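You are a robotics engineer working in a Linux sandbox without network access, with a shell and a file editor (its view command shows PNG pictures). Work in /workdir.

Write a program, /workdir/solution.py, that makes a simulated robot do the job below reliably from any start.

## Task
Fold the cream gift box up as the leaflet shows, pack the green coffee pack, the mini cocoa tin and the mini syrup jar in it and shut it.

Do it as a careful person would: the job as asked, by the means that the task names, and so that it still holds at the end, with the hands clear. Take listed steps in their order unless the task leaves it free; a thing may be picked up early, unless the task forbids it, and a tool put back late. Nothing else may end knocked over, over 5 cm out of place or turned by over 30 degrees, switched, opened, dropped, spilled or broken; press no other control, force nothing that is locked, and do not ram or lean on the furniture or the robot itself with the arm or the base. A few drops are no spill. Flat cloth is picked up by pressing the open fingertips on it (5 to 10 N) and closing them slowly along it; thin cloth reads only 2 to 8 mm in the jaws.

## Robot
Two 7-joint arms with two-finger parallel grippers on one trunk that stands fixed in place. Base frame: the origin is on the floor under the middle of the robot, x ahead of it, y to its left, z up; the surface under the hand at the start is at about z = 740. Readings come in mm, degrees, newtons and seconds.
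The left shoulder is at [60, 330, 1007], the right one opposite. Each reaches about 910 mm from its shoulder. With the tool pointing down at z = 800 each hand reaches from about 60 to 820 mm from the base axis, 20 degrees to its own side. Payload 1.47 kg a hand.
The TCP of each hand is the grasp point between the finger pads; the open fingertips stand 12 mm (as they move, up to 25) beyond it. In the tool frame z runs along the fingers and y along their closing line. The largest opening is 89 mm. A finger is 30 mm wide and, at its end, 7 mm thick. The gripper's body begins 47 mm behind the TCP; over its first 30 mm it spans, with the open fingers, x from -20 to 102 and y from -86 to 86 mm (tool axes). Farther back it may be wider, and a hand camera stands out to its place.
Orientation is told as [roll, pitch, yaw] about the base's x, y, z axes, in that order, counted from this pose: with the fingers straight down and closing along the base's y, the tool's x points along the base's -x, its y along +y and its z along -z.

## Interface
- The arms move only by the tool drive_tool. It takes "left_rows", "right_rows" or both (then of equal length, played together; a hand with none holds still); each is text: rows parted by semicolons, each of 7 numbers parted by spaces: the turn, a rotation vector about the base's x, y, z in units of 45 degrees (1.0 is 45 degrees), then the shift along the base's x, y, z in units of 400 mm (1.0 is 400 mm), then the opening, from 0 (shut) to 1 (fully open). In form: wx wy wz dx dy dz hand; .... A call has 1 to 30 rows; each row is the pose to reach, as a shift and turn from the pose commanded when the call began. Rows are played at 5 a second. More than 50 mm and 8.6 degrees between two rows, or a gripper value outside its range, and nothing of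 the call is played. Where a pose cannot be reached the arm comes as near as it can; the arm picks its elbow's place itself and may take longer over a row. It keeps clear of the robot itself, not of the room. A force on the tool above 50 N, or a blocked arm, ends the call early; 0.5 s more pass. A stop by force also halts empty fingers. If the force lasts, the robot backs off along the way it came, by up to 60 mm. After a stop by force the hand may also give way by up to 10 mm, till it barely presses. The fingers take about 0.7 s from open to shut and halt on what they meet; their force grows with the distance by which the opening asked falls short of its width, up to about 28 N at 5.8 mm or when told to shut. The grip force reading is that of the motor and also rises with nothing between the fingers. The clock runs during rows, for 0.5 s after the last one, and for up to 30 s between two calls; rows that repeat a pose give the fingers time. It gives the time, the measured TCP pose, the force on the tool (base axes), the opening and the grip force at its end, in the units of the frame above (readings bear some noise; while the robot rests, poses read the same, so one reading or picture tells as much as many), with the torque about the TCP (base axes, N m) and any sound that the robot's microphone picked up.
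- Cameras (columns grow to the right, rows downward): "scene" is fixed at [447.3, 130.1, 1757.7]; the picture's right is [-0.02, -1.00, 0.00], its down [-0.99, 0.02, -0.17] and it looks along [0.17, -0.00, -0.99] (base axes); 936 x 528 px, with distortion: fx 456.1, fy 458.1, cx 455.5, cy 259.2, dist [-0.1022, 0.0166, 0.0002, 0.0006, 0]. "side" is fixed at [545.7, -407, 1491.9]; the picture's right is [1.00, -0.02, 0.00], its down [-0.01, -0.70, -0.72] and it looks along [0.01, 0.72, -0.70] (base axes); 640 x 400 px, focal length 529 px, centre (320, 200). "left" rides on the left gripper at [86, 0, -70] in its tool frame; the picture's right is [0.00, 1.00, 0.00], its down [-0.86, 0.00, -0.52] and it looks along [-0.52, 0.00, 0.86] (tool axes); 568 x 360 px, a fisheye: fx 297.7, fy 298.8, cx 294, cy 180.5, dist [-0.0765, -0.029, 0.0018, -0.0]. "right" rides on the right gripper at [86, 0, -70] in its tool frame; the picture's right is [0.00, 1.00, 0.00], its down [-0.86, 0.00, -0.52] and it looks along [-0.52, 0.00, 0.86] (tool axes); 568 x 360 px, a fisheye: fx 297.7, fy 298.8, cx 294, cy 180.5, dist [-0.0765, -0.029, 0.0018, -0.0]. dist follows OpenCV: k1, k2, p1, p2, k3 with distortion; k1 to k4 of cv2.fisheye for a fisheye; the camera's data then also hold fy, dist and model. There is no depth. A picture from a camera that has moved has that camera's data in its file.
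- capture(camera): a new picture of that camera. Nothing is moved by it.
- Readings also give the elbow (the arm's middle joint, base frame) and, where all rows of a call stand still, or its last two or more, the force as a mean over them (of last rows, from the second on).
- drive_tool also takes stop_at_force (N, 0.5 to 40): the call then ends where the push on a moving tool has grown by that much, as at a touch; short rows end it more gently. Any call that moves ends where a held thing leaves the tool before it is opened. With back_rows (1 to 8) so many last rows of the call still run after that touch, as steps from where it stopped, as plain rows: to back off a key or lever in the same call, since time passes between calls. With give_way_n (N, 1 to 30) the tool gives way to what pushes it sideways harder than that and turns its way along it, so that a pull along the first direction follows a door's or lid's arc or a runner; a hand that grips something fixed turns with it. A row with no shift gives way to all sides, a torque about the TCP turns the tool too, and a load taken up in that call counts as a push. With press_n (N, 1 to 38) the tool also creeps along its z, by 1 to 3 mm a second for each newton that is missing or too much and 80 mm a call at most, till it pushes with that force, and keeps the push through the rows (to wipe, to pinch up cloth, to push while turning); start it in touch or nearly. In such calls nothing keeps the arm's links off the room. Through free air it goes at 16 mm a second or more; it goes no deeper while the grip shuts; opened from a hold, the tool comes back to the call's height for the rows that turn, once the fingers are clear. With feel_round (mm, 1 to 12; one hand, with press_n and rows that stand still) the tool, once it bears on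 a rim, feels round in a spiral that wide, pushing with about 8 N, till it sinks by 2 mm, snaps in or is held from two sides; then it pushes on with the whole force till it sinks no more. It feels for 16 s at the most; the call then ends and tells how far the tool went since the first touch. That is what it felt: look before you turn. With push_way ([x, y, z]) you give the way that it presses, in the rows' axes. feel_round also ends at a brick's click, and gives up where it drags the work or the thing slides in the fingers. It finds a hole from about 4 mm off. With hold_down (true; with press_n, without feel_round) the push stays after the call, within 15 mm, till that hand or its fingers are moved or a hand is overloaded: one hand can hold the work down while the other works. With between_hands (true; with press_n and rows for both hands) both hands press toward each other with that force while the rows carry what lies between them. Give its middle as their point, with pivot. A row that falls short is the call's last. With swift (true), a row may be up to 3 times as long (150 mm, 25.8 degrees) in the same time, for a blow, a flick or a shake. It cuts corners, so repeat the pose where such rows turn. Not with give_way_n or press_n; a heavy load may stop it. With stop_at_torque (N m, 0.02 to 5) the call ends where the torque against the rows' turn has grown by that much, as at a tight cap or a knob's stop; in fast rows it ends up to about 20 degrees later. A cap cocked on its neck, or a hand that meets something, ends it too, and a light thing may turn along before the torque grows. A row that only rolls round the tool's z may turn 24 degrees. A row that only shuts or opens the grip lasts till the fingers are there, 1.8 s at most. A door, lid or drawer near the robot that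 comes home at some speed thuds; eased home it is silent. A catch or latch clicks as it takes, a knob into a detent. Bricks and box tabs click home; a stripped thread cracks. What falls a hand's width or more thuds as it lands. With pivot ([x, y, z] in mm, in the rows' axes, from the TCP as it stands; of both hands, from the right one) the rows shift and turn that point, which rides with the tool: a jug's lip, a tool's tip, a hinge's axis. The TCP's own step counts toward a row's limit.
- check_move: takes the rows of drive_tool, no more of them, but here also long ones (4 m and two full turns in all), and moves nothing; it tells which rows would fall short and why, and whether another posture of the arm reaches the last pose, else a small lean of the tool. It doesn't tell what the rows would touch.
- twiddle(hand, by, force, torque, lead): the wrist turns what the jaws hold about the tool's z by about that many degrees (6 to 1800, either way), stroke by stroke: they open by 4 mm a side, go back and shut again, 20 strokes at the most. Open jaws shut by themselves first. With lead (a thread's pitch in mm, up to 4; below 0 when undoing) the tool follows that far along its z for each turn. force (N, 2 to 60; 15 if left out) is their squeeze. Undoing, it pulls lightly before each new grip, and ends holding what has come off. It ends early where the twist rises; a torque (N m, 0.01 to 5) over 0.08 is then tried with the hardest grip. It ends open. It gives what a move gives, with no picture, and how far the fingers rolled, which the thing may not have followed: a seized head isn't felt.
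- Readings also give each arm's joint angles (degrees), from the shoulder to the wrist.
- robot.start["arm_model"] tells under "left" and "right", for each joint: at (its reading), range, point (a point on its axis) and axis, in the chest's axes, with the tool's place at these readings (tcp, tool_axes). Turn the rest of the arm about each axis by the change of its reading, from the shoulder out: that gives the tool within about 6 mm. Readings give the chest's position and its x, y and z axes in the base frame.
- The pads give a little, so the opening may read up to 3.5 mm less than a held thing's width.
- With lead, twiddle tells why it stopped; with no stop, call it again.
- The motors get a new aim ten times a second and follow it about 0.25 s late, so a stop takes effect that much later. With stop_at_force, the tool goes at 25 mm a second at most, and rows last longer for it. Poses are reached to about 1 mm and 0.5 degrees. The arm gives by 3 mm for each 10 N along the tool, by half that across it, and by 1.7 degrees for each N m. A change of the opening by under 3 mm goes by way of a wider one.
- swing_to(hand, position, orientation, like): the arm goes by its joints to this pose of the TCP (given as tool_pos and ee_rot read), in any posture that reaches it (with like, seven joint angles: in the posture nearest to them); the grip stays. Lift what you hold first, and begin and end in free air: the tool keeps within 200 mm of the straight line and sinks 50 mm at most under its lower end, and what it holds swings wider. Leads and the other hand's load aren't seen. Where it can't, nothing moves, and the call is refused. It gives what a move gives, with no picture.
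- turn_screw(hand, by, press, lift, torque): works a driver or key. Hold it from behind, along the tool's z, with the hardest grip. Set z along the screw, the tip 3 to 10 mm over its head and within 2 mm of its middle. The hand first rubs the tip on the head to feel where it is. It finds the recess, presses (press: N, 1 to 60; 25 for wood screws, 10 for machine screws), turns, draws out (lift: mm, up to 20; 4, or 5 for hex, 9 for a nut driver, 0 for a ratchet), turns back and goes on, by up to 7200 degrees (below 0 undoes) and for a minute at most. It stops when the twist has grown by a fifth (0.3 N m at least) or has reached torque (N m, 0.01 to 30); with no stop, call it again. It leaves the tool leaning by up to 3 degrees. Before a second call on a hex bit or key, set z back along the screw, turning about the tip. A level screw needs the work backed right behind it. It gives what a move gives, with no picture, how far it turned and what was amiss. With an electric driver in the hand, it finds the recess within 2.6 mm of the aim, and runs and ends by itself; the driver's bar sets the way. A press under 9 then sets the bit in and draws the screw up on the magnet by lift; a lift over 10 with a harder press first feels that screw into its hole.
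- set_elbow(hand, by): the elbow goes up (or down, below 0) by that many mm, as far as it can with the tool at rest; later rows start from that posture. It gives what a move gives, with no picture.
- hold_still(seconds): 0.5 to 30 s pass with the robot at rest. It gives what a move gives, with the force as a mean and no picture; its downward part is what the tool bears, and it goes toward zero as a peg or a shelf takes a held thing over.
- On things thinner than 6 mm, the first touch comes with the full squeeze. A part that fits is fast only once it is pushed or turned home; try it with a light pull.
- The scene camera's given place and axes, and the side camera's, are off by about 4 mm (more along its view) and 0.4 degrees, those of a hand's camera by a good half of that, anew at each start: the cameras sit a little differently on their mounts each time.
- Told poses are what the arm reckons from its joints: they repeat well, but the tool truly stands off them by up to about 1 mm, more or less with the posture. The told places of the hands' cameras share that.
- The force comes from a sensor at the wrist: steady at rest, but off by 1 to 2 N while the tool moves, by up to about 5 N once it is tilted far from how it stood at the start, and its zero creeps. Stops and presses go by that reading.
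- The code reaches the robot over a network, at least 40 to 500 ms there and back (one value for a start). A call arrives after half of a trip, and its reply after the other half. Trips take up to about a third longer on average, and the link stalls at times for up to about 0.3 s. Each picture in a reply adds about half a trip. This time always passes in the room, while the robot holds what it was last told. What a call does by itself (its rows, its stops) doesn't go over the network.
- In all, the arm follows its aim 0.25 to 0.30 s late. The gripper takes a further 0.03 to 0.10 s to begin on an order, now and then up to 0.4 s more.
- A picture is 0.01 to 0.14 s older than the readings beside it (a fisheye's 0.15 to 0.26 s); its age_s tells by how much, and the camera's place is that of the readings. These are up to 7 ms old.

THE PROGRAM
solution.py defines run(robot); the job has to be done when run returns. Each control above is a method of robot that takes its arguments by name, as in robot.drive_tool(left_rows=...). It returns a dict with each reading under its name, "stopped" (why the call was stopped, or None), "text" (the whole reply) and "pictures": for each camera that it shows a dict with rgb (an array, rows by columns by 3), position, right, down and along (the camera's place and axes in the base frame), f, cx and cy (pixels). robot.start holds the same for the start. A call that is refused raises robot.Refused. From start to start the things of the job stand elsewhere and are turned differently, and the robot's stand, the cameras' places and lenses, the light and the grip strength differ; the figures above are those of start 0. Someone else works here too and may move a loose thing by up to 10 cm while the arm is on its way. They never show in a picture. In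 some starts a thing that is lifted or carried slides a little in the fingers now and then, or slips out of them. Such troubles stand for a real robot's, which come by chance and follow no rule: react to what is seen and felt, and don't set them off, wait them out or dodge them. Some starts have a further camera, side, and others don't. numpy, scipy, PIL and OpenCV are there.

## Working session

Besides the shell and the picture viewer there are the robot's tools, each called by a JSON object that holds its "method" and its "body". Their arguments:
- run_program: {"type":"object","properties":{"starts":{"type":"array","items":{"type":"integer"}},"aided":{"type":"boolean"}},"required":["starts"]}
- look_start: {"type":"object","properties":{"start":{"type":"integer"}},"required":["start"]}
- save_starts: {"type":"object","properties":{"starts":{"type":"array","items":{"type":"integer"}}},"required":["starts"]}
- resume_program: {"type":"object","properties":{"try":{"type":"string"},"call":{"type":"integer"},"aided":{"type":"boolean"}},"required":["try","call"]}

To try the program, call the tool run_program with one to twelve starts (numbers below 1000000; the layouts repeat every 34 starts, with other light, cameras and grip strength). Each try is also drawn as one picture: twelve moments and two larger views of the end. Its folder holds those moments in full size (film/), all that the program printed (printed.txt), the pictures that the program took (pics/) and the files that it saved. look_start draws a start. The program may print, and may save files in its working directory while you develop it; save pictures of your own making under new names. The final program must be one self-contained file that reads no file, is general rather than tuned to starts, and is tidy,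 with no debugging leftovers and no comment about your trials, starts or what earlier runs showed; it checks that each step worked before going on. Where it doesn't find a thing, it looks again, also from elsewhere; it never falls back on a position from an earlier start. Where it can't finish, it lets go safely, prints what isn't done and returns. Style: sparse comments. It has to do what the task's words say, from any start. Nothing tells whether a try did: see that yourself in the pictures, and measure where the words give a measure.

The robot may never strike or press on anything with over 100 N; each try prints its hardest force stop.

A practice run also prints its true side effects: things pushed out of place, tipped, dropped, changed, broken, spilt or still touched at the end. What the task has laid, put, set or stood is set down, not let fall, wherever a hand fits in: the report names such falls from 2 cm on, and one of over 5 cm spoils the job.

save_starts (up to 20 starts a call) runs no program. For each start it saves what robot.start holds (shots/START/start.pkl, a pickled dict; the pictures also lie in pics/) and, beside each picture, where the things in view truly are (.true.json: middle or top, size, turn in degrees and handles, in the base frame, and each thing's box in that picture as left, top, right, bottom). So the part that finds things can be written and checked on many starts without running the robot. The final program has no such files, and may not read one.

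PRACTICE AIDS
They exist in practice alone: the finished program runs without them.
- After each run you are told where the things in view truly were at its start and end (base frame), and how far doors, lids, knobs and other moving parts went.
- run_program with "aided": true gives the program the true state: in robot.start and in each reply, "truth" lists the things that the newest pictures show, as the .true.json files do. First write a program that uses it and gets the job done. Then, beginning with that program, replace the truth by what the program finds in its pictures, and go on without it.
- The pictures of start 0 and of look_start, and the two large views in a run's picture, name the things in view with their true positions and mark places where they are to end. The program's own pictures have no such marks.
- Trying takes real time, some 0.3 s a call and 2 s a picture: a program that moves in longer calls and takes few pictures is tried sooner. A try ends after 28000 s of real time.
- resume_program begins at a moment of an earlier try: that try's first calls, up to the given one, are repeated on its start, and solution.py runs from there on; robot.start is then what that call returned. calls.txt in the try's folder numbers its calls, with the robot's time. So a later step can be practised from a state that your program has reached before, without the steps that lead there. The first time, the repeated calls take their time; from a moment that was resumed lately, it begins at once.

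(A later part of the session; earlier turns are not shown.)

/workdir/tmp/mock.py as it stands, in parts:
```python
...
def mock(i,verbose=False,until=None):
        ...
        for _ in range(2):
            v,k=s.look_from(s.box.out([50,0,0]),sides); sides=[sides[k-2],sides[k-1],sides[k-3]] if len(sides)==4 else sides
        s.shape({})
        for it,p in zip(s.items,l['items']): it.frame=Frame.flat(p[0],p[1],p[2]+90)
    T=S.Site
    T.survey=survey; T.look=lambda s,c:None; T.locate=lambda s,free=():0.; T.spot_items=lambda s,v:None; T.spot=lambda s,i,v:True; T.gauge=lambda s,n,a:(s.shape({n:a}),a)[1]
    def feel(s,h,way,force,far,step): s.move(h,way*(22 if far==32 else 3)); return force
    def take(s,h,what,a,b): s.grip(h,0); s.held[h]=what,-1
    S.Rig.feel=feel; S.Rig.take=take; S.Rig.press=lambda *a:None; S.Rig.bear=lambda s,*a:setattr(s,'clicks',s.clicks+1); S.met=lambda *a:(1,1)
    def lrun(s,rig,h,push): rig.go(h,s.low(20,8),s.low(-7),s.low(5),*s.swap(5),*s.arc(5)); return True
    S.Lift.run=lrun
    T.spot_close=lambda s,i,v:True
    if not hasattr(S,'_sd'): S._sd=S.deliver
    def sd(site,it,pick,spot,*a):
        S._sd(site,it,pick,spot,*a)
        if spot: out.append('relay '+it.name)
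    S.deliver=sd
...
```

```bash
cd /workdir; cat fin.py; cat mk.sh
```

```text
import re,py_compile,subprocess
src=''.join(open('/workdir/dev/%s.py'%k).read() for k in 'core eyes site opening folding packing closing main'.split())
src=re.sub(r", lambda: note\([^()]*\)","",src)
src=re.sub(r"(?m)^ +note\(.*\)\n","",src)
assert 'note(' not in src
open('/workdir/solution.py','w').write(src)
py_compile.compile('/workdir/solution.py',doraise=True)
print(len(src.splitlines()),'lines', max(map(len,src.splitlines())),'max width')
#!/bin/bash
# dev build: ./mk.sh ['last step'] ; ./rs.sh for resumes
cd /workdir; cat dev/core.py dev/eyes.py dev/site.py dev/opening.py dev/folding.py dev/packing.py dev/closing.py dev/main.py dev/shim.py > solution.py
[ "$1" = base ] && exit
[ -n "$1" ] && echo "LAST='$1'" >> solution.py
cat >> solution.py <<'Q'
def run(robot):
    try: work(Site(Rig(Spy(robot))))
    except Done: pass
Q
python3 -m py_compile solution.py
```

```bash
cd /workdir; cat dev/core.py
```

```text
import functools
import heapq
import itertools
import re

import cv2
import numpy as np
from scipy import ndimage, optimize
from scipy.spatial.transform import Rotation

X, Y, Z = np.eye(3)
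DOWN = np.diag([-1., 1., -1.])
HANDS = ('left', 'right')
SIDE = {'left': 1, 'right': -1}
HAND = {1: 'left', -1: 'right'}
OTHER = {'left': 'right', 'right': 'left'}
TABLE = 740.
SPAN = 88.7
AMPLE = 24.
CARRY, HOVER = 68., 100.
MAST = np.array([-105., 0.])


class Trouble(Exception):
    pass


def unit(v):
    v = np.asarray(v, float)
    return v / np.linalg.norm(v)


def rot(axis, deg):
    return Rotation.from_rotvec(unit(axis) * np.radians(deg)).as_matrix()


def rotvec(R):
    return Rotation.from_matrix(R).as_rotvec()


def wrap(deg):
    return (deg + 180) % 360 - 180


def sin(deg):
    return np.sin(np.radians(deg))


def cos(deg):
    return np.cos(np.radians(deg))


def tool(fingers, camera):
    """Tool orientation from the way the fingers point and the side the camera is on."""
    z = unit(fingers)
    x = unit(camera - z * (camera @ z))
    return np.stack([x, np.cross(z, x), z], 1)


def tip(gap, x=0., y=0.):
    """A point level with the fingertips, in the tool frame."""
    return np.array([x, y, np.interp(gap / SPAN, [0, .25, .5, .75, 1], [23.7, 24.6, 23.3, 19, 11.7])])


class Frame:
    def __init__(self, o, R):
        self.o, self.R = np.asarray(o, float), R

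    @staticmethod
    def flat(x, y, yaw):
        return Frame([x, y, TABLE], rot(Z, yaw))

    @property
    def yaw(self):
        return np.degrees(np.arctan2(self.R[1, 0], self.R[0, 0]))

    def out(self, p):
        return self.o + np.asarray(p, float) @ self.R.T

    def into(self, p):
        return (np.asarray(p, float) - self.o) @ self.R

    def sub(self, p, R=np.eye(3)):
        return Frame(self.out(p), self.R @ R)

    def at(self, p, R, gap, point=None):
        """The pose (TCP, orientation, gap) that puts a point of the tool, by default its tip, at p."""
        R = self.R @ R
        return self.out(p) - R @ (tip(gap) if point is None else point), R, gap


WORLD = Frame(np.zeros(3), np.eye(3))


def shifted(pose, by, gap=None):
    return pose[0] + by, pose[1], pose[2] if gap is None else gap


def backed(pose, mm, gap=None):
    return shifted(pose, -mm * pose[1][:, 2], gap)


def raised(pose, height):
    return shifted(pose, Z * max(0, TABLE + height - pose[0][2]))


def turned(pose, point, axis, deg):
    R = rot(axis, deg)
    return point + R @ (pose[0] - point), R @ pose[1], pose[2]


def between(a, b, k):
    turn = Rotation.from_rotvec(rotvec(b[1] @ a[1].T) * k).as_matrix()
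    return a[0] + (b[0] - a[0]) * k, turn @ a[1], a[2] + (b[2] - a[2]) * k


def rows_needed(a, b, step, turn):
    return int(max(np.linalg.norm(b[0] - a[0]) / step, np.degrees(np.linalg.norm(rotvec(b[1] @ a[1].T))) / turn,
                   abs(b[2] - a[2]) / max(step, 4), 1e-3) - 1e-6) + 1


def dense(path, step, turn):
    out = []
    for a, b in zip(path, path[1:]):
        n = rows_needed(a, b, step, turn)
        out += [between(a, b, (k + 1) / n) for k in range(n)]
    return out


class Arm:
    RADII = np.array([56, 56, 58, 56, 52, 54, 50, 30, 46, 56, 54, 50, 50, 28, 24, 24, 24.])
    LINKS = 11
    HAND = np.array([[0, 0, -150], [-5, 0, -90], [86, 0, -70], [0, 40, -50], [0, -40, -50], [0, 0, 2.]])

    def __init__(self, model, chest, side):
        self.side = side
        self.axes = np.array([unit(a) for a in model['axis']])
        self.points = np.array(model['point']) + chest
        self.zero = np.array(model['at'])
        self.tcp = np.array(model['tcp']) + chest
        self.R = Rotation.from_matrix(np.array(model['tool_axes']).T).as_matrix()
        self.low, self.high = np.array(model['range']).T
        self.low[3] += 15  # The elbow is never quite straight.
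        self.K = np.array([np.cross(np.eye(3), a) for a in self.axes])
        self.KK = self.K @ self.K

    def fk(self, q):
        d = (q - self.zero)[:, None, None]
        R, t, P, A = np.eye(3), np.zeros(3), [], []
        for a, p, Q in zip(self.axes, self.points, np.eye(3) + sin(d) * self.K + (1 - cos(d)) * self.KK):
            P.append(R @ p + t)
            A.append(R @ a)
            R = R @ Q
            t = P[-1] - R @ p
        return R @ self.tcp + t, R @ self.R, np.array(P), np.array(A)

    def ik(self, q, p, R, tries=12):
        """Least joint motion from q, as the rows are played. Gives the joints, the miss and the free direction."""
        for _ in range(tries):
            t, Q, P, A = self.fk(q)
            D = R @ Q.T
            e = np.r_[(p - t) / 300, D[2, 1] - D[1, 2], D[0, 2] - D[2, 0], D[1, 0] - D[0, 1]] * [1, 1, 1, .5, .5, .5]
            J = np.vstack([np.cross(A, t - P).T / 300, A.T])
            if np.abs(e).max() < 2e-3:
                break
            d = J.T @ np.linalg.solve(J @ J.T + 1e-4 * np.eye(6), e)
            q = q + np.degrees(d * min(1, .3 / np.abs(d).max()))
        return q, np.abs(e).max() * 300, J

    def postures(self, p, R):
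        """Postures that reach a pose: elbow up, then swung round to either side."""
        sign = np.sign(self.axes[0, 2])
        w = p - R[:, 2] * 247 - self.points[0]
        q = np.array([sign * np.degrees(np.arctan2(w[1], w[0])), 20, 0, 100, 0, 60, 0])
        for pose in dense([(*self.fk(q)[:2], 0), (p, R, 0)], 60, 20):
            q, miss, J = self.ik(q, *pose[:2])
        found = [q]
        for way in (1, -1):
            q, last = found[0], way * np.array([1., 0, -1, 0, 0, 0, 0])
            for k in range(10):
                free = np.linalg.svd(self.ik(q, p, R)[2])[2][-1]
                last = free * np.sign(free @ last)
                q = self.ik(q + 14 * last, p, R)[0]
                found += [q] * (k % 2)
        return [wrap(q) for q in found] if miss < 2 else []

    def spheres(self, q):
        """The links as spheres; the housings of elbow and wrist stand out to the arm's own side."""
        t, R, P, A = self.fk(q)
        upper, fore = P[3] - P[1], A[4] * ((P[3] - P[5]) @ A[4])
        elbow, wrist = self.side * A[3], self.side * A[5]
        return np.array([P[1] + .35 * upper + 20 * elbow, P[1] + .7 * upper, P[3], P[3] + 68 * elbow,
                         P[5] + fore + 50 * elbow, P[5] + .75 * fore + 10 * elbow, P[5] + .48 * fore,
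                         P[5] + .22 * fore + 70 * wrist, P[5] + 58 * wrist, P[5], t - 235 * R[:, 2],
                         *(t + self.HAND @ R.T)])


class Plan:
    """A way to the start of a path: rows out, perhaps a swing of the joints, and rows back."""

    def __init__(self, least, cost, path, first, out, swing=None, back=()):
        self.least, self.path, self.first = least, path, first
        self.score = min(least, 40) - cost - .3 * max(abs(first[2]) - 45, 0)
        self.out, self.swing, self.back, self.number = out, swing, back, 0


class Rig:
    def __init__(self, robot):
        self.robot, self.reply = robot, robot.start
        chest = np.array(robot.start['chest position'])
        self.arm = {h: Arm(robot.start['arm_model'][h], chest, SIDE[h]) for h in HANDS}
        self.cmd = {h: (*self.pose(h), min(self.gap(h), SPAN)) for h in HANDS}
        self.wall, self.leaflet, self.solids, self.others = np.inf, None, [], None
        self.held, self.clicks = {}, 0

    def pose(self, h):
        R = Rotation.from_euler('xyz', self.reply[h + '_ee_rot'], degrees=True).as_matrix() @ DOWN
        return np.array(self.reply[h + '_tool_pos'], float), R

    def point(self, h, point):
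        p, R = self.pose(h)
        return p + R @ point

    def gap(self, h):
        return self.reply[h + '_finger_gap']

    def force(self, h):
        return np.array(self.reply[h + '_force'], float)

    def joints(self, h):
        return np.array(self.reply[h + '_joint angles'], float)

    def astray(self, h):
        """How much farther a hand is from its commanded pose than its load accounts for."""
        (p, R), (aim, aimed, _) = self.pose(h), self.cmd[h]
        return np.linalg.norm(p - aim) + 100 * np.linalg.norm(rotvec(R @ aimed.T)) - np.linalg.norm(self.force(h))

    def resync(self, h, gap):
        self.cmd[h] = (*self.pose(h), gap)

    def go(self, h, *path, step=45., turn=8., touch=None):
        """Moves a hand through poses. A push that grows by touch (N) is an error."""
        rows = dense([self.cmd[h], *path], step, turn)
        for i in range(0, len(rows), 30):
            part = rows[i:i + 30]
            self.guard(h, part)
            self.reply = self.robot.drive_tool(**{h + '_rows': self.text(h, part)}, **({'stop_at_force': touch} if touch else {}))
            stopped = self.reply['stopped'] or ''
            self.clicks += 'click' in str(self.reply.get('heard'))
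            moved = np.linalg.norm(part[-1][0] - self.cmd[h][0]) > 5
            self.cmd[h] = part[-1]
            if moved and self.astray(h) > 20:
                stopped = stopped or 'the %s hand fell short' % h
            if stopped or moved and self.astray(h) > 4:
                note(self, 'resync %.1f' % self.astray(h), h)
                self.resync(h, min(self.gap(h), SPAN) if stopped and h not in self.held else part[-1][2])
            if OTHER[h] + ' hand' in stopped:
                self.resync(OTHER[h], self.cmd[OTHER[h]][2])
            for hand, (what, least) in list(self.held.items()):
                if self.gap(hand) < least:
                    del self.held[hand]
                    raise Trouble('the %s slipped out of the fingers' % what)
            if 'left the tool' in stopped:
                # Card that gives way in the jaws reads like a lost load.
                done = i + int((re.findall(r'row (\d+)', stopped) or [len(part)])[0])
                return self.go(h, *rows[max(done - 2, 0):], step=step, turn=turn, touch=touch)
            if stopped:
                raise Trouble('a move was stopped: ' + stopped)

    def guard(self, h, rows):
        q, arm = self.joints(h), self.arm[h]
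        limit = max(self.wall, (arm.spheres(q)[:, 1] + arm.RADII).max()) + 4
        for pose in rows:
            q = arm.ik(q, *pose[:2])[0]
            if (arm.spheres(q)[:, 1] + arm.RADII).max() > limit:
                raise Trouble('the %s arm would meet the wall' % h)

    def text(self, h, rows):
        p0, R0, _ = self.cmd[h]
        return ';'.join(' '.join('%.5f' % v for v in (*np.degrees(rotvec(R @ R0.T)) / 45, *(p - p0) / 400,
                                                      np.clip(gap / SPAN, 0, 1))) for p, R, gap in rows)

    def perform(self, h, *legs):
        """Enters and plays legs (hand, poses, step, action afterwards) in which the other hand has a part too."""
        self.enter(h, [pose for leg in legs if leg[0] == h for pose in leg[1]])
        for hand, poses, step, *after in legs:
            self.go(hand, *poses, step=step, turn=6)
            for action in after:
                action()

    def move(self, h, by, **options):
        return self.go(h, shifted(self.cmd[h], by), **options)

    def grip(self, h, gap):
        self.cmd[h] = shifted(self.cmd[h], 0, gap)
        self.go(h, self.cmd[h])
        return self.gap(h)

    def take(self, h, what, least, most):
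        """Shuts the fingers on something whose thickness lies between these bounds."""
        gap = self.grip(h, 0)
        if gap > most:
            self.grip(h, min(gap + 10, SPAN))
            gap = self.grip(h, 0)
        note(self, 'take ' + what, h)
        self.held[h] = what, min(gap, least)
        if not least < gap < most:
            raise Trouble('the %s is not in the fingers: they read %.1f mm' % (what, gap))

    def holder(self, what):
        return next((h for h, held in self.held.items() if held[0] == what), None)

    def release(self, h, gap, far):
        self.held.pop(h, None)
        self.grip(h, gap)
        self.go(h, backed(self.cmd[h], far), step=25)

    def bear(self, h, force, rest=0.):
        """Gives way, or pushes on, until the hand bears down with this force and has no sideways load."""
        for _ in range(9):
            f = self.force(h) - rest
            if abs(f[2] - force) < 3.5 and np.hypot(*f[:2]) < 2.5:
                break
            self.move(h, np.clip([f[0] / 2.2, f[1] / 2.2, (f[2] - force) / 2.6], -5, 5), step=2.5)

    def feel(self, h, way, force, far, step):
        """Steps along a direction until the push, read at rest, has grown by force."""
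        rest = self.force(h)
        for _ in range(int(far / step) + 1):
            self.move(h, way * step)
            push = (rest - self.force(h)) @ way
            if push >= force:
                return push
        return None

    def press(self, h, force):
        """Bears down on what lies just under the hand."""
        rest = self.force(h)
        if self.feel(h, -Z, 3, 12, 2.) is None:
            raise Trouble('nothing to press on')
        self.bear(h, force, rest)

    def from_leaflet(self, points):
        x, y, z = np.moveaxis(self.leaflet.into(points), -1, 0)
        return np.maximum.reduce([.48 * z - .88 * x, z - 270, np.abs(y) - 215])

    def room(self, h, q, transit=False, alone=False):
        """The least clearance (mm) of a posture from joint limits, the room and the other arm; in transit, the work too."""
        arm = self.arm[h]
        c, r, n = arm.spheres(q), arm.RADII, arm.LINKS
        play = np.minimum(q - arm.low, arm.high - q)
        # Near a joint's limit the arm swings its elbow of its own accord.
        gaps = [3 * play, self.wall - c[:, 1] - r - 3 * max(11 - play.min(), 0), c[:n, 2] - r[:n] - TABLE,
                np.linalg.norm(c[:, :2] - MAST, axis=1) - r - 35]
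        if not alone:
            gaps.append(np.linalg.norm(c[:, None] - self.others[:, None], axis=3) - r[:, None] - r - 20)
            gaps[-1][:, n:, n:] += 35 if transit else 60
        if self.leaflet:
            gaps.append(self.from_leaflet(c) - r)
        if transit:
            gaps.append(c[:, 2] - r - TABLE - 25)
            for frame, low, high in self.solids:
                p = frame.into(c)
                gaps.append(np.linalg.norm(p - np.clip(p, low, high), axis=1) - r + 10)
        return min(g.min() for g in gaps)

    def rehearse(self, h, q, path, transit=False, floor=-499, alone=False):
        """The least clearance along a path of poses played from a posture, and the posture at its end."""
        least = np.inf
        for pose in dense(path, 45, 15):
            q, miss, _ = self.arm[h].ik(q, *pose[:2])
            # Near a singular shoulder or wrist there is no telling which way the arm turns.
            regular = 3 * np.hypot(q[[1, 5]], (np.abs(q[[2, 4]]) - 90) / 2).min() - 30
            least = min(least, max(regular, 2), self.room(h, q, transit, alone) if miss < 2 else -500)
            if least < floor:
                break
        return least, q

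    def high(self, h, pose):
        """A pose of the same orientation above everything on the table, on the hand's own side."""
        wrist = pose[0] - 200 * pose[1][:, 2]
        wrist[0] = np.clip(wrist[0], 280, 430)
        wrist[1] = np.clip(wrist[1], 170, min(330, self.wall - 190)) if h == 'left' else np.clip(wrist[1], -380, -170)
        p = wrist + 200 * pose[1][:, 2]
        p[2] = max(p[2], TABLE + 260)
        return p, pose[1], pose[2]

    def plan(self, h, path, later):
        """The best way to the first pose of a path, for the sake of the whole path and of later poses."""
        now, plans = self.cmd[h], []

        def best():
            return max(plans, key=lambda plan: plan.score)

        def leave(pose):
            """A hand that stands in a tight place is free to go, if that makes it no tighter."""
            least, q = self.rehearse(h, self.joints(h), [now, now, pose])
            return (max(least, 30) if least > tight - 3 else least), q

        def course(q, floor=-499):
            least, q = self.rehearse(h, q, path, False, floor)
            return min(least, self.rehearse(h, q, [path[-1], *later], False, floor, True)[0])

        tight = self.rehearse(h, self.joints(h), [now, now])[0]
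        for cost, clear in enumerate((110, 180, 260)):
            over = [raised(now, clear), raised(path[0], clear)]
            a, q = leave(over[0])
            b, q = self.rehearse(h, q, over, True)
            c, q = self.rehearse(h, q, over[1:] + path[:1])
            plans.append(Plan(min(a, b, c, course(q)), 2 * cost, path, q, over + path[:1]))
            if best().score > AMPLE:
                return best()
        exits = []
        nearer = shifted(raised(now, 150), 60 * unit((self.arm[h].points[0] - now[0]) * [1, 1, 0]))
        for way in ([raised(now, 180)], [raised(now, 270)], [raised(backed(now, 70), 220)], [raised(now, 180), self.high(h, now)],
                    [raised(now, 90), nearer, self.high(h, now)],
                    *[[raised(now, 90), turned(raised(now, 180), now[0], Z, angle)] for angle in (-40, 40)]):
            a, q = leave(way[0])
            b, q = self.rehearse(h, q, way, True)
            exits.append((min(a, b), q, way))
        for way in ([raised(path[0], 180)], [raised(path[0], 270)], [self.high(h, path[0]), raised(path[0], 180)]):
            for end in self.arm[h].postures(*way[0][:2]):
                floor = best().score + 5
                b, first = self.rehearse(h, end, way[:1] + way, True, floor)
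                if b > floor:
                    c, first = self.rehearse(h, first, way[-1:] + path[:1], False, floor)
                    b = min(b, c, course(first, floor) if c > floor else c)
                for a, q, out in exits:
                    cost = 5 + .06 * np.abs(end - q)[:6].max() + len(way) + len(out)
                    if min(a, b, 40) - cost > best().score:
                        swung = min(self.room(h, q + k * (end - q), True) for k in np.linspace(.1, .9, 9))
                        plans.append(Plan(min(a, b, swung), cost, path, first, out, (way[0], end), way[1:] + path[:1]))
        return best()

    def mind(self, h, plan=None):
        """Notes the room that an arm takes up: as it stands, or all along the path of a plan."""
        arm, postures = self.arm[h], [plan.first if plan else self.joints(h)]
        for pose in dense(plan.path if plan else [], 45, 15):
            postures.append(arm.ik(postures[-1], *pose[:2])[0])
        self.others = np.array([arm.spheres(q) for q in postures])

    def choose(self, h, paths, beside=None, enough=AMPLE, later=()):
        """The plan for whichever path suits the arm best; the first with enough room will do."""
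        self.mind(OTHER[h], beside)
        plans = []
        for number, path in enumerate(paths):
            plans.append(self.plan(h, path, later))
            plans[-1].number = number
            if plans[-1].least > enough:
                break
        return max(plans, key=lambda plan: plan.score)

    def follow(self, h, plan):
        note(self, 'plan %d least %.0f%s' % (plan.number, plan.least, ' swing' * bool(plan.swing)), h)
        if plan.least < 0:
            raise Trouble('the %s arm has no room for its next move' % h)
        self.go(h, *plan.out)
        if plan.swing:
            self.swing(h, *plan.swing)
            self.go(h, *plan.back)
        return plan

    def enter(self, h, *paths, **options):
        """Brings the hand to the first pose of one of these paths. The other one makes way if it is idle."""
        plan = self.choose(h, paths, **options)
        if plan.least < 12 and OTHER[h] not in self.held and 'beside' not in options:
            self.park(OTHER[h])
            plan = self.choose(h, paths, **options)
        return self.follow(h, plan)

    def park(self, *hands):
        """Takes hands out of the way, as far as there is room; one may have to wait for the other."""
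        for h in hands * len(hands):
            place = [330, min(300, self.wall - 190) if h == 'left' else -380, TABLE + 260]
            if np.linalg.norm(self.cmd[h][0] - place) > 50:
                plan = self.choose(h, [[WORLD.at(place, tool(-Z, camera), 40)] for camera in (-Y, X, Y)])
                if plan.least > 1:
                    self.follow(h, plan)

    def swing(self, h, pose, q):
        angles = Rotation.from_matrix(pose[1] @ DOWN.T).as_euler('xyz', degrees=True)
        self.reply = self.robot.swing_to(hand=h, position=pose[0].tolist(), orientation=angles.tolist(), like=q.tolist())
        self.cmd[h] = (pose[0], pose[1], self.cmd[h][2])
        if self.reply['stopped']:
            self.resync(h, self.cmd[h][2])
            raise Trouble('a swing was stopped: ' + self.reply['stopped'])
```

```bash
cd /workdir; cat dev/closing.py dev/main.py dev/site.py
```

```text
def lid_frame(box, opening, back=85):
    """x from the hinge along the lid, z out of its inner face."""
    return box.sub([HALF_DEPTH + HEIGHT * cos(back), 0, CARD / 2 + HEIGHT * sin(back)], rot(Y, opening - 180))


def tuck_frame(box, angle):
    return lid_frame(box, 95).sub([LID, 0, 0], rot(Y, -angle))


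def bend_tuck(site):
    """Bends the tuck flap just so far that its spring will hold the lid shut."""
    set_straight(site)
    hold_side(site, 1)
    rig, box = site.rig, site.box

    def at(angle, gap, y=-58):
        return tuck_frame(box, angle).at([24, y, 0], tool(Y, -X), gap)

    start = site.angles.get('tuck', 0)
    rig.enter('right', [at(start, 36, -150), at(start, 36), at(60, 0), at(114, 0)])
    rig.go('right', at(start, 36), step=20, touch=10)
    rig.take('right', 'tuck flap', 1.2, 5)
    rig.go('right', *[at(a, 0) for a in (15, 30, 45, 60, 75, 90, 102, 114, 100, 85, 70, 58) if a > start])
    site.shape({'tuck': 58})
    rig.release('right', 30, 95)
    rig.release('left', 24, 50)


def fold_wing(site, side):
    """Folds a wing flat onto the lid, so that it springs back to square. The other hand holds the lid by its tuck."""
    set_straight(site)
    rig, h, other = site.rig, HAND[side], HAND[-side]
    lid = lid_frame(site.box, 95)

    def at(angle):
        along, normal = cos(angle) * side * Y + sin(angle) * Z, cos(angle) * Z - sin(angle) * side * Y
        yaw = np.interp(angle, [0, 90, 170], [-15, 0, 25])
        R = tool(-side * Y - np.tan(np.radians(yaw)) * Z - .2 * X, X)
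        return lid.at([58, side * WING_HINGE, 0] + 31 * along - (stand_off(R, normal) + CARD / 2) * normal, R, 0)

    sweep = [at(a) for a in (-25, *range(0, 161, 20), 170, 180)]
    holds = [tuck_frame(site.box, 58).at([9, side * v, 0], tool(-X, -side * Y), 32) for v in (40, 0, -40)]
    rig.go(other, rig.enter(other, *[[backed(hold, 60), hold] for hold in holds]).path[1], step=25, touch=10)
    rig.take(other, 'tuck flap', 1.2, 5)
    rig.move(other, -3 * Z)
    rig.enter(h, [backed(sweep[0], 50)] + sweep)
    rig.go(h, *sweep, step=10, turn=5)
    note(rig, 'wing', h)
    rig.go(h, *sweep[-2:3:-1], step=20)
    rig.go(h, backed(rig.cmd[h], 60), step=25)
    rig.release(other, 24, 60)
    rig.park(other)
    site.look_from(site.box.out([0, 50 * side, 0]), [-X, rot(Z, -35) @ -X], 280)
    site.confirm(h + ' wing', 92, 45)


def lid_path(box, camera, start, back):
    """Poses that take the corner of lid and tuck, swing it down, lead the tuck in and press the lid shut."""
    def slant(opening):
        return np.clip(40, 65 - opening, 97 - opening)

    def at(opening, x, z, gap, finger):
        R = tool([-cos(slant(opening)), 0, sin(slant(opening))], camera)
        lid = lid_frame(box, opening, np.interp(start - opening, [8, 25], [back, 92]))
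        return lid.at([x, 10, z], R, gap, tip(gap, 0, finger * np.sign(R[2, 1]) * gap / 2))

    def corner(opening, bend, wide=0.):
        gap = (27 * sin(bend) + CARD) / cos(slant(opening)) + wide
        return at(opening, LID + 27 * cos(bend) + CARD / 2, 27 * sin(bend), gap, 1)

    take = [backed(corner(start, 56, 16), 55), corner(start, 56, 16), corner(start, 75, 10), corner(start - 2, 90, 4)]
    swing = [corner(opening, np.interp(opening, [45, 80], [120, 100])) for opening in (85, 75, 65, 55, 45) if opening < start - 5]
    lead = [corner(36, 122), corner(29, 122), corner(23, 118), corner(19, 108)]
    return take + swing + lead + [at(opening, LID - 26, -CARD / 2, 60, -1) for opening in (17, 8, -1)]


def backstop(box, back, yaw):
    """The way of the shut left hand to the back wall."""
    R = rot(Z, yaw) @ leaning(1, X, 60, -15)
    stop = box.at([HALF_DEPTH + 33 * cos(back) + 1.6 + stand_off(R, -X), 22, 33], R, 0)
    return [shifted(stop, box.R @ by) for by in ([25, 50, 50], [12, 0, 0], [0, 0, 0])]


def gauge_lid(site):
    """Finds the lid's angle from the whole outline of the box, seen from its right side."""
    site.rig.park('right')
    site.shape({'back': 91, 'lid': 88})
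    sides = [site.box.R @ rot(Z, angle) @ -Y for angle in (0, -15, 15, -35)]
    view, _ = site.look_from(site.box.out([0, -110, 0]), sides, 230)
    site.locate()
    options = [{'lid': lid, 'tuck': 92 if lid > 62 else 56} for lid in (88, *range(78, -1, -6))]
    shares = [fit([view], card_shape({**site.angles, **option}), site.box, 6)[1] for option in options]
    site.shape(options[np.argmax(shares) if max(shares) > shares[0] + .05 else 0])
    note(site.rig, 'lid angle %d %s' % (site.angles['lid'], np.array(shares[:8]) * 100))
    return site.angles['lid']


def shut_lid(site):
    """The right hand takes the corner of lid and tuck between its fingers; the left one backs the box."""
    set_straight(site, HANDS)
    rig, box, back = site.rig, site.box, site.angles['back']
    start = 180 - back - site.angles.get('lid', 0)
    paths = [lid_path(box, camera, start, back) for camera in (-Y, Y)]
    if start < 27:
        paths = [[backed(path[-3], 50)] + path[-3:] for path in paths]
    plan = rig.enter('right', *paths)
    way = rig.enter('left', *[backstop(box, back, yaw) for yaw in (-25, -10, 0)], beside=plan).path
    rig.go('left', *way[1:], step=20)
    rest = rig.force('right')[2]
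    rig.go('right', *plan.path[:-6], step=9, turn=4)
    for pose in plan.path[-6:]:
        rig.go('right', pose, step=6, turn=4)
        note(rig, 'lid', 'right')
        if rig.force('right')[2] - rest > 12:
            break
    rig.grip('right', 66)
    rig.go('right', backed(rig.cmd['right'], 60), step=12)
    rig.go('left', *way[1::-1], step=20)
    if gauge_lid(site) < 82:
        raise Trouble('the lid did not stay shut')


def steps_for(site):
    return [('find the box', site.survey),
            ('raise the front wall', lambda: raise_front(site)),
            ('raise the back wall', lambda: raise_back(site)),
            ('turn in the left ears', lambda: fold_side(site, 1)),
            ('turn in the right ears', lambda: fold_side(site, -1)),
            ('lock the left wall', lambda: lock_left(site)),
            ('lock the right wall', lambda: lock_right(site)),
            *[('pack the ' + item.name, lambda item=item: pack(site, item)) for item in site.items],
            ('bend the tuck flap', lambda: bend_tuck(site)),
            ('fold the right wing', lambda: fold_wing(site, -1)),
            ('fold the left wing', lambda: fold_wing(site, 1)),
            ('shut the lid', lambda: shut_lid(site))]


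def stand_back(site):
    """Sets down any load, lets go and takes both hands away."""
    rig = site.rig
    for h in HANDS:
        try:
            if h in rig.held and rig.gap(h) > 20:
                rig.feel(h, -Z, 2, 90, 3)
            if h in rig.held:
                rig.release(h, min(rig.gap(h) + 18, SPAN), 70)
            elif rig.cmd[h][0][2] < TABLE + 150:
                rig.go(h, backed(rig.cmd[h], 70), step=15)
        except (Trouble, rig.robot.Refused) as trouble:
            print('While letting go:', trouble)
    try:
        rig.park(*HANDS)
    except (Trouble, rig.robot.Refused) as trouble:
        print('While moving away:', trouble)


def work(site):
    steps = steps_for(site)
    for number, (name, step) in enumerate(steps):
        for attempt in range(4):
            try:
                note(site.rig, '== ' + name)
                step()
                break
            except Exception as trouble:
                print('Trouble in the step "%s": %s' % (name, trouble))
                stand_back(site)
        else:
            print('Not done:', ', '.join(name for name, _ in steps[number:]))
            return
    stand_back(site)
    print('The box is folded, packed and shut.')


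def run(robot):
    work(Site(Rig(robot)))


FLAT = card_shape({})
LOCKED = {'front ear': 90, 'back ear': 90, 'wall': 90, 'rim': 88, 'inner wall': 92}


class Site:
    """What is known of the table and the things on it."""

    def __init__(self, rig):
        self.rig, self.items = rig, goods()
        self.mounts = {camera: np.zeros(6) for camera in ('scene', 'left')}
        self.box, self.home, self.faces, self.edges = None, None, FLAT, None
        self.angles, self.loose, self.locked = {}, set(), set()

    def look(self, camera):
        return View(self.rig.robot.capture(camera=camera)['pictures'][camera], self.mounts[camera])

    def look_from(self, point, sides, height=250):
        """A picture by the left hand of a point on the table, from the first of these sides that suits the arm."""
        above = np.array([min(point[0], 700), point[1], TABLE + height])
        paths = [[WORLD.at(above + .3 * height * side, tool(-Z, side), SPAN)] for side in sides]
        plan = self.rig.enter('left', *paths)
        return self.look('left'), plan.number

    def read_room(self, view):
        chart = Chart(view)
        self.edges = chart.edges()
        self.rig.wall = self.edges[2] - 2
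        if self.box:
            self.rig.leaflet = chart.leaflet(*self.edges)

    def search(self, view, yaws):
        chart = Chart(view)
        front, right, left = self.edges
        near = self.box.o[:2] if self.box else np.array([front + 170, right + 240])
        return fit([view], self.faces, chart.search(self.faces, near, yaws, chart.within(front - 30, right - 30, left, 450)))

    def survey(self):
        """Finds the table, the leaflet and the blank, and learns the cameras' errors from the blank's outline."""
        rig = self.rig
        self.read_room(View(rig.reply['pictures']['scene'], self.mounts['scene']))
        rig.wall -= 10
        rig.park('right')
        for attempt in range(4):
            for mount in self.mounts.values():
                mount[:] = 0
            scene = self.look('scene')
            self.box, share = self.search(scene, range(0, 360, 5))
            self.read_room(scene)
            rig.wall -= 10
            if share < .4:
                rig.park('left')
                continue
            self.spot_items(scene)
            sides, views = [-X, -Y, X, Y], []
            for _ in range(2):
                view, k = self.look_from(self.box.out([50, 0, 0]), sides)
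                views.append(view)
                sides = [sides[k - 2], sides[k - 1], sides[k - 3]] if len(sides) == 4 else sides
            box, share = fit(views, FLAT, self.box, 24)
            box, share = fit(views + [scene], FLAT, box, 24, calibrate=True)
            shares = [fit([view], FLAT, box, 3)[1] for view in views + [scene]]
            note(rig, 'survey %s %s %s' % (np.array(shares) * 100, self.mounts['scene'], self.mounts['left']))
            if min(shares) > .3:
                self.box = box
                self.shape({})
                self.read_room(scene)
                for view in [scene] + views:
                    self.spot_items(view)
                return
        raise Trouble('the flat box was not found')

    def spot_items(self, view):
        for item in self.items:
            if not item.packed:
                self.spot(item, view)

    def spot(self, item, view):
        """Looks for an item on the table in one picture, and notes its place if it is there."""
        high, low = Chart(view, item.size[2] - 4), Chart(view)
        near = high.spot(item, high.within(*self.edges, 520) & ~high.shadow(self.faces, self.box))
        if near is None:
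            return False
        yaws = [0] if item.round else range(0, 180, 10)
        frame = low.search(item.faces, near, yaws, np.linalg.norm(low.POINTS - near, axis=2) < 25)
        frame, share = fit([view], item.faces, frame, 6)
        note(self.rig, 'spot %s %s %.0f %.2f' % (item.name, frame.o[:2], frame.yaw, share))
        # A faint outline will do where a picture from elsewhere has shown the item in the same place.
        agreed = any(np.linalg.norm(place - frame.o) < 6 < np.linalg.norm(eye - view.told.o) for eye, place in item.sightings)
        item.sightings.append((view.told.o, frame.o))
        if share < (.1 if agreed else .4):
            return False
        item.frame = frame
        return True

    def spot_inside(self, item, view):
        """Looks for an item that was dropped in a picture from above the box."""
        chart = Chart(view)
        mouth = [(np.array([(x, y, 54) for x, y in mirrored([(-50, 84), (50, 84)])], float), True)]
        card = chart.cover(mouth, self.box)
        for other in self.items:
            if other.packed:
                card &= ~chart.shadow(other.faces, other.frame, 1)
        image = chart.tint(item, card) if item.dropped and card.sum() > 500 else None
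        if image is None:
            return False
        floor = self.from_box(np.dstack([chart.POINTS, np.zeros(card.shape)])) < -15
        item.frame = chart.search(item.faces, self.box.o[:2], [0] if item.round else range(0, 180, 5), floor, image)
        note(self.rig, 'in box %s %s %.0f' % (item.name, self.box.into(item.frame.o), item.frame.yaw))
        return True

    def find(self, item):
        """Finds an item, looking from several places if need be."""
        if self.spot(item, self.look('scene')):
            return
        front, _, left = self.edges
        places = [self.box.out([80, y, 0]) for y in (30, 130)] * item.dropped + [item.frame.o] * bool(item.frame)
        for place in places + [np.array([front + x, left - 170]) for x in (100, 250, 380)]:
            view, _ = self.look_from(place, [-X, -Y, X])
            if self.spot(item, view) or self.spot_inside(item, view) or self.spot(item, self.look('scene')):
                return
        raise Trouble('the %s was not found' % item.name)

    def shape(self, angles):
        self.angles.update(angles)
        self.faces = card_shape(self.angles, self.loose)
        self.place(self.box)

    def gauge(self, name, usual):
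        """Measures the angle of a crease. Where it is hidden, it is taken to be the usual one."""
        views, angles = [self.look('scene'), self.look('left')], np.arange(0, usual + 21, 3)
        shapes = [card_shape({**self.angles, name: angle}, [name]) for angle in angles]
        scores = np.array([met(views, [(face, not firm) for face, firm in faces], self.box) for faces in shapes])
        best = np.where(np.abs(angles - usual) > 15, (scores - 8) / 1.3, scores).argmax()
        peak = np.maximum(scores - .7 * scores[best], 0) * (np.abs(angles - angles[best]) < 7)
        self.shape({name: peak @ angles / peak.sum() if scores[best] > 1.4 * np.median(scores) + 8 else usual})
        note(self.rig, 'gauge %s %.0f (%d/%d)' % (name, self.angles[name], scores[best], np.median(scores)))
        return self.angles[name]

    def confirm(self, name, usual, least):
        if self.gauge(name, usual) < least:
            raise Trouble('the crease of the %s is not bent enough' % name)

    def outline(self):
        """Points round the panels of the box, in its own frame, with the front wall upright."""
        return np.concatenate([ring(face, 30)[0] for face, _ in card_shape({**self.angles, 'front': 90})[::2]])

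    def place(self, box):
        corners = np.concatenate([face for face, _ in self.faces])
        parts = corners[corners[:, 2] < 75], corners[corners[:, 2] > 75]
        self.box, self.rig.solids = box, [(box, part.min(0), part.max(0)) for part in parts if len(part)]

    def locate(self, free=()):
        """Finds the box again, and tells by how much (mm) it has moved. Free hands may be moved for a better view."""
        for attempt in range(3):
            scene = self.look('scene')
            views = [scene, self.look('left')]
            box, share = fit(views, self.faces, self.box, 8)
            other, other_share = fit(views, self.faces, self.search(scene, self.box.yaw + np.arange(-60, 61, 5))[0], 8)
            if other_share > share + .08:
                box, share = other, other_share
            note(self.rig, 'locate %s %.1f share %.2f/%.2f' % (box.o[:2], box.yaw, share, other_share))
            if share > .3 or not free:
                break
            if 'right' in free:
                self.rig.park('right')
            if 'left' in free:
                self.look_from(self.box.o, [rot(Z, 120 * attempt + a) @ Y for a in (45, 90, 0)], 300)
        if share < .15:
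            if free:
                raise Trouble('the box was lost from sight')
            return 0.
        moved = np.linalg.norm(box.o - self.box.o) + 2 * abs(wrap(box.yaw - self.box.yaw))
        self.place(box)
        return moved

    def from_box(self, points):
        """How far points are outside the walls of the box, seen from above."""
        return (np.abs(self.box.into(points)[..., :2]) - [HALF_DEPTH + 4, HALF_WIDTH + 2]).max(-1)

    def hand_room(self, poses):
        """How far the hand, with the space between its fingers, stays from the edges of the box at these poses."""
        points, least = self.box.out(np.concatenate([ring(face, 6)[0] for face, _ in self.faces])), np.inf
        for p, R, gap in poses:
            x, y, z = ((points - p) @ R).T
            back = tip(gap)[2] - z
            wide = gap / 2 + np.interp(back, [10, 11, 40, 55, 70], [7, 13, 13, 22, 52])
            deep = np.where(back < 58, np.abs(x) - 15, np.abs(x - 40) - 70)
            least = min(least, np.maximum.reduce([np.abs(y) - wide, deep, -back]).min())
        return least

    def clearance(self, points, ignored=None):
        """How far points at the table's height are from the wall, the robot, the leaflet and the items."""
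        gaps = [self.rig.wall - points[..., 1], points[..., 0] - 190]
        gaps += [self.rig.from_leaflet(points)] if self.rig.leaflet else []
        gaps += [np.linalg.norm((points - item.frame.o)[..., :2], axis=-1) - item.radius
                 for item in self.items if item.frame and not item.packed and item is not ignored]
        return np.min(gaps, 0)
```

```bash
cd /workdir; sed -i 's/S.met=lambda \*a:(1,1)/S.fit=lambda v,f,fr,*a,**k:(fr,.5)/' tmp/mock.py; ./mk.sh; OMP_NUM_THREADS=1 timeout 560 python3 tmp/mock.py all 2>&1 | cut -c1-220
```

```text
 0 wall27 home [467. -39.] t502 cpu11 low {} []
 1 wall36 home [478.  18.] t473 cpu10 low {} []
 2 wall18 home [478. -37.] t548 cpu17 low {} ['relay coffee pack']
 3 wall25 home [474.  15.] t495 cpu11 low {'shut the lid': 9} []
 4 wall20 home [465.  63.] t498 cpu12 low {} []
 5 wall23 home [468. -35.] t486 cpu11 low {'raise the back wall': 3} []
 6 wall22 home [415.  18.] t481 cpu15 low {'turn in the right ears': 10} []
 7 wall16 home [478.  13.] t482 cpu12 low {'shut the lid': 10} []
 8 wall37 home [475.  17.] t460 cpu8 low {'shut the lid': 9} []
 9 wall29 home [519.  18.] t469 cpu8 low {} []
10 wall25 home [472.  19.] t460 cpu9 low {'shut the lid': 9} []
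11 wall24 home [453. -38.] t523 cpu13 low {} ['relay coffee pack']
12 wall32 home [468.  20.] t513 cpu17 low {'raise the front wall': 5} []
13 wall4 home [474. -35.] t509 cpu13 low {} []
14 wall12 home [466.  53.] t505 cpu12 low {} []
15 wall20 home [476. -37.] t484 cpu10 low {} []
16 wall35 home [466.  67.] t477 cpu10 low {} []
17 wall19 home [475. -32.] t486 cpu10 low {} []
18 wall19 home [473. -36.] t480 cpu10 low {} []
19 wall19 home [476.  65.] t503 cpu13 low {} []
20 wall28 home [466.  86.] t493 cpu11 low {'turn in the right ears': 2} []
21 wall32 home [475.  11.] t490 cpu15 low {'shut the lid': 5} []
22 wall19 home [475. -42.] t496 cpu12 low {} []
23 wall19 home [465. -33.] t482 cpu10 low {'lock the right wall': 11} []
24 wall18 home [472. -33.] t484 cpu10 low {} []
25 wall19 home [475. -33.] t489 cpu10 low {} []
26 wall18 home [466. -40.] t489 cpu11 low {} []
27 wall26 home [467.  14.] t479 cpu9 low {} []
28 wall3 home [525.  13.] t480 cpu11 low {} ['relay coffee pack']
29 wall25 home [473.  62.] t493 cpu10 low {} ['relay coffee pack']
30 wall29 home [474.  63.] t475 cpu9 low {} []
31 wall8 home [424.  -1.] t488 cpu14 low {'pack the cocoa tin': 5} ['relay coffee pack']
32 wall30 home [471.  15.] t466 cpu10 low {'shut the lid': 7} []
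33 wall16 home [466.  18.] t497 cpu12 low {} []
```

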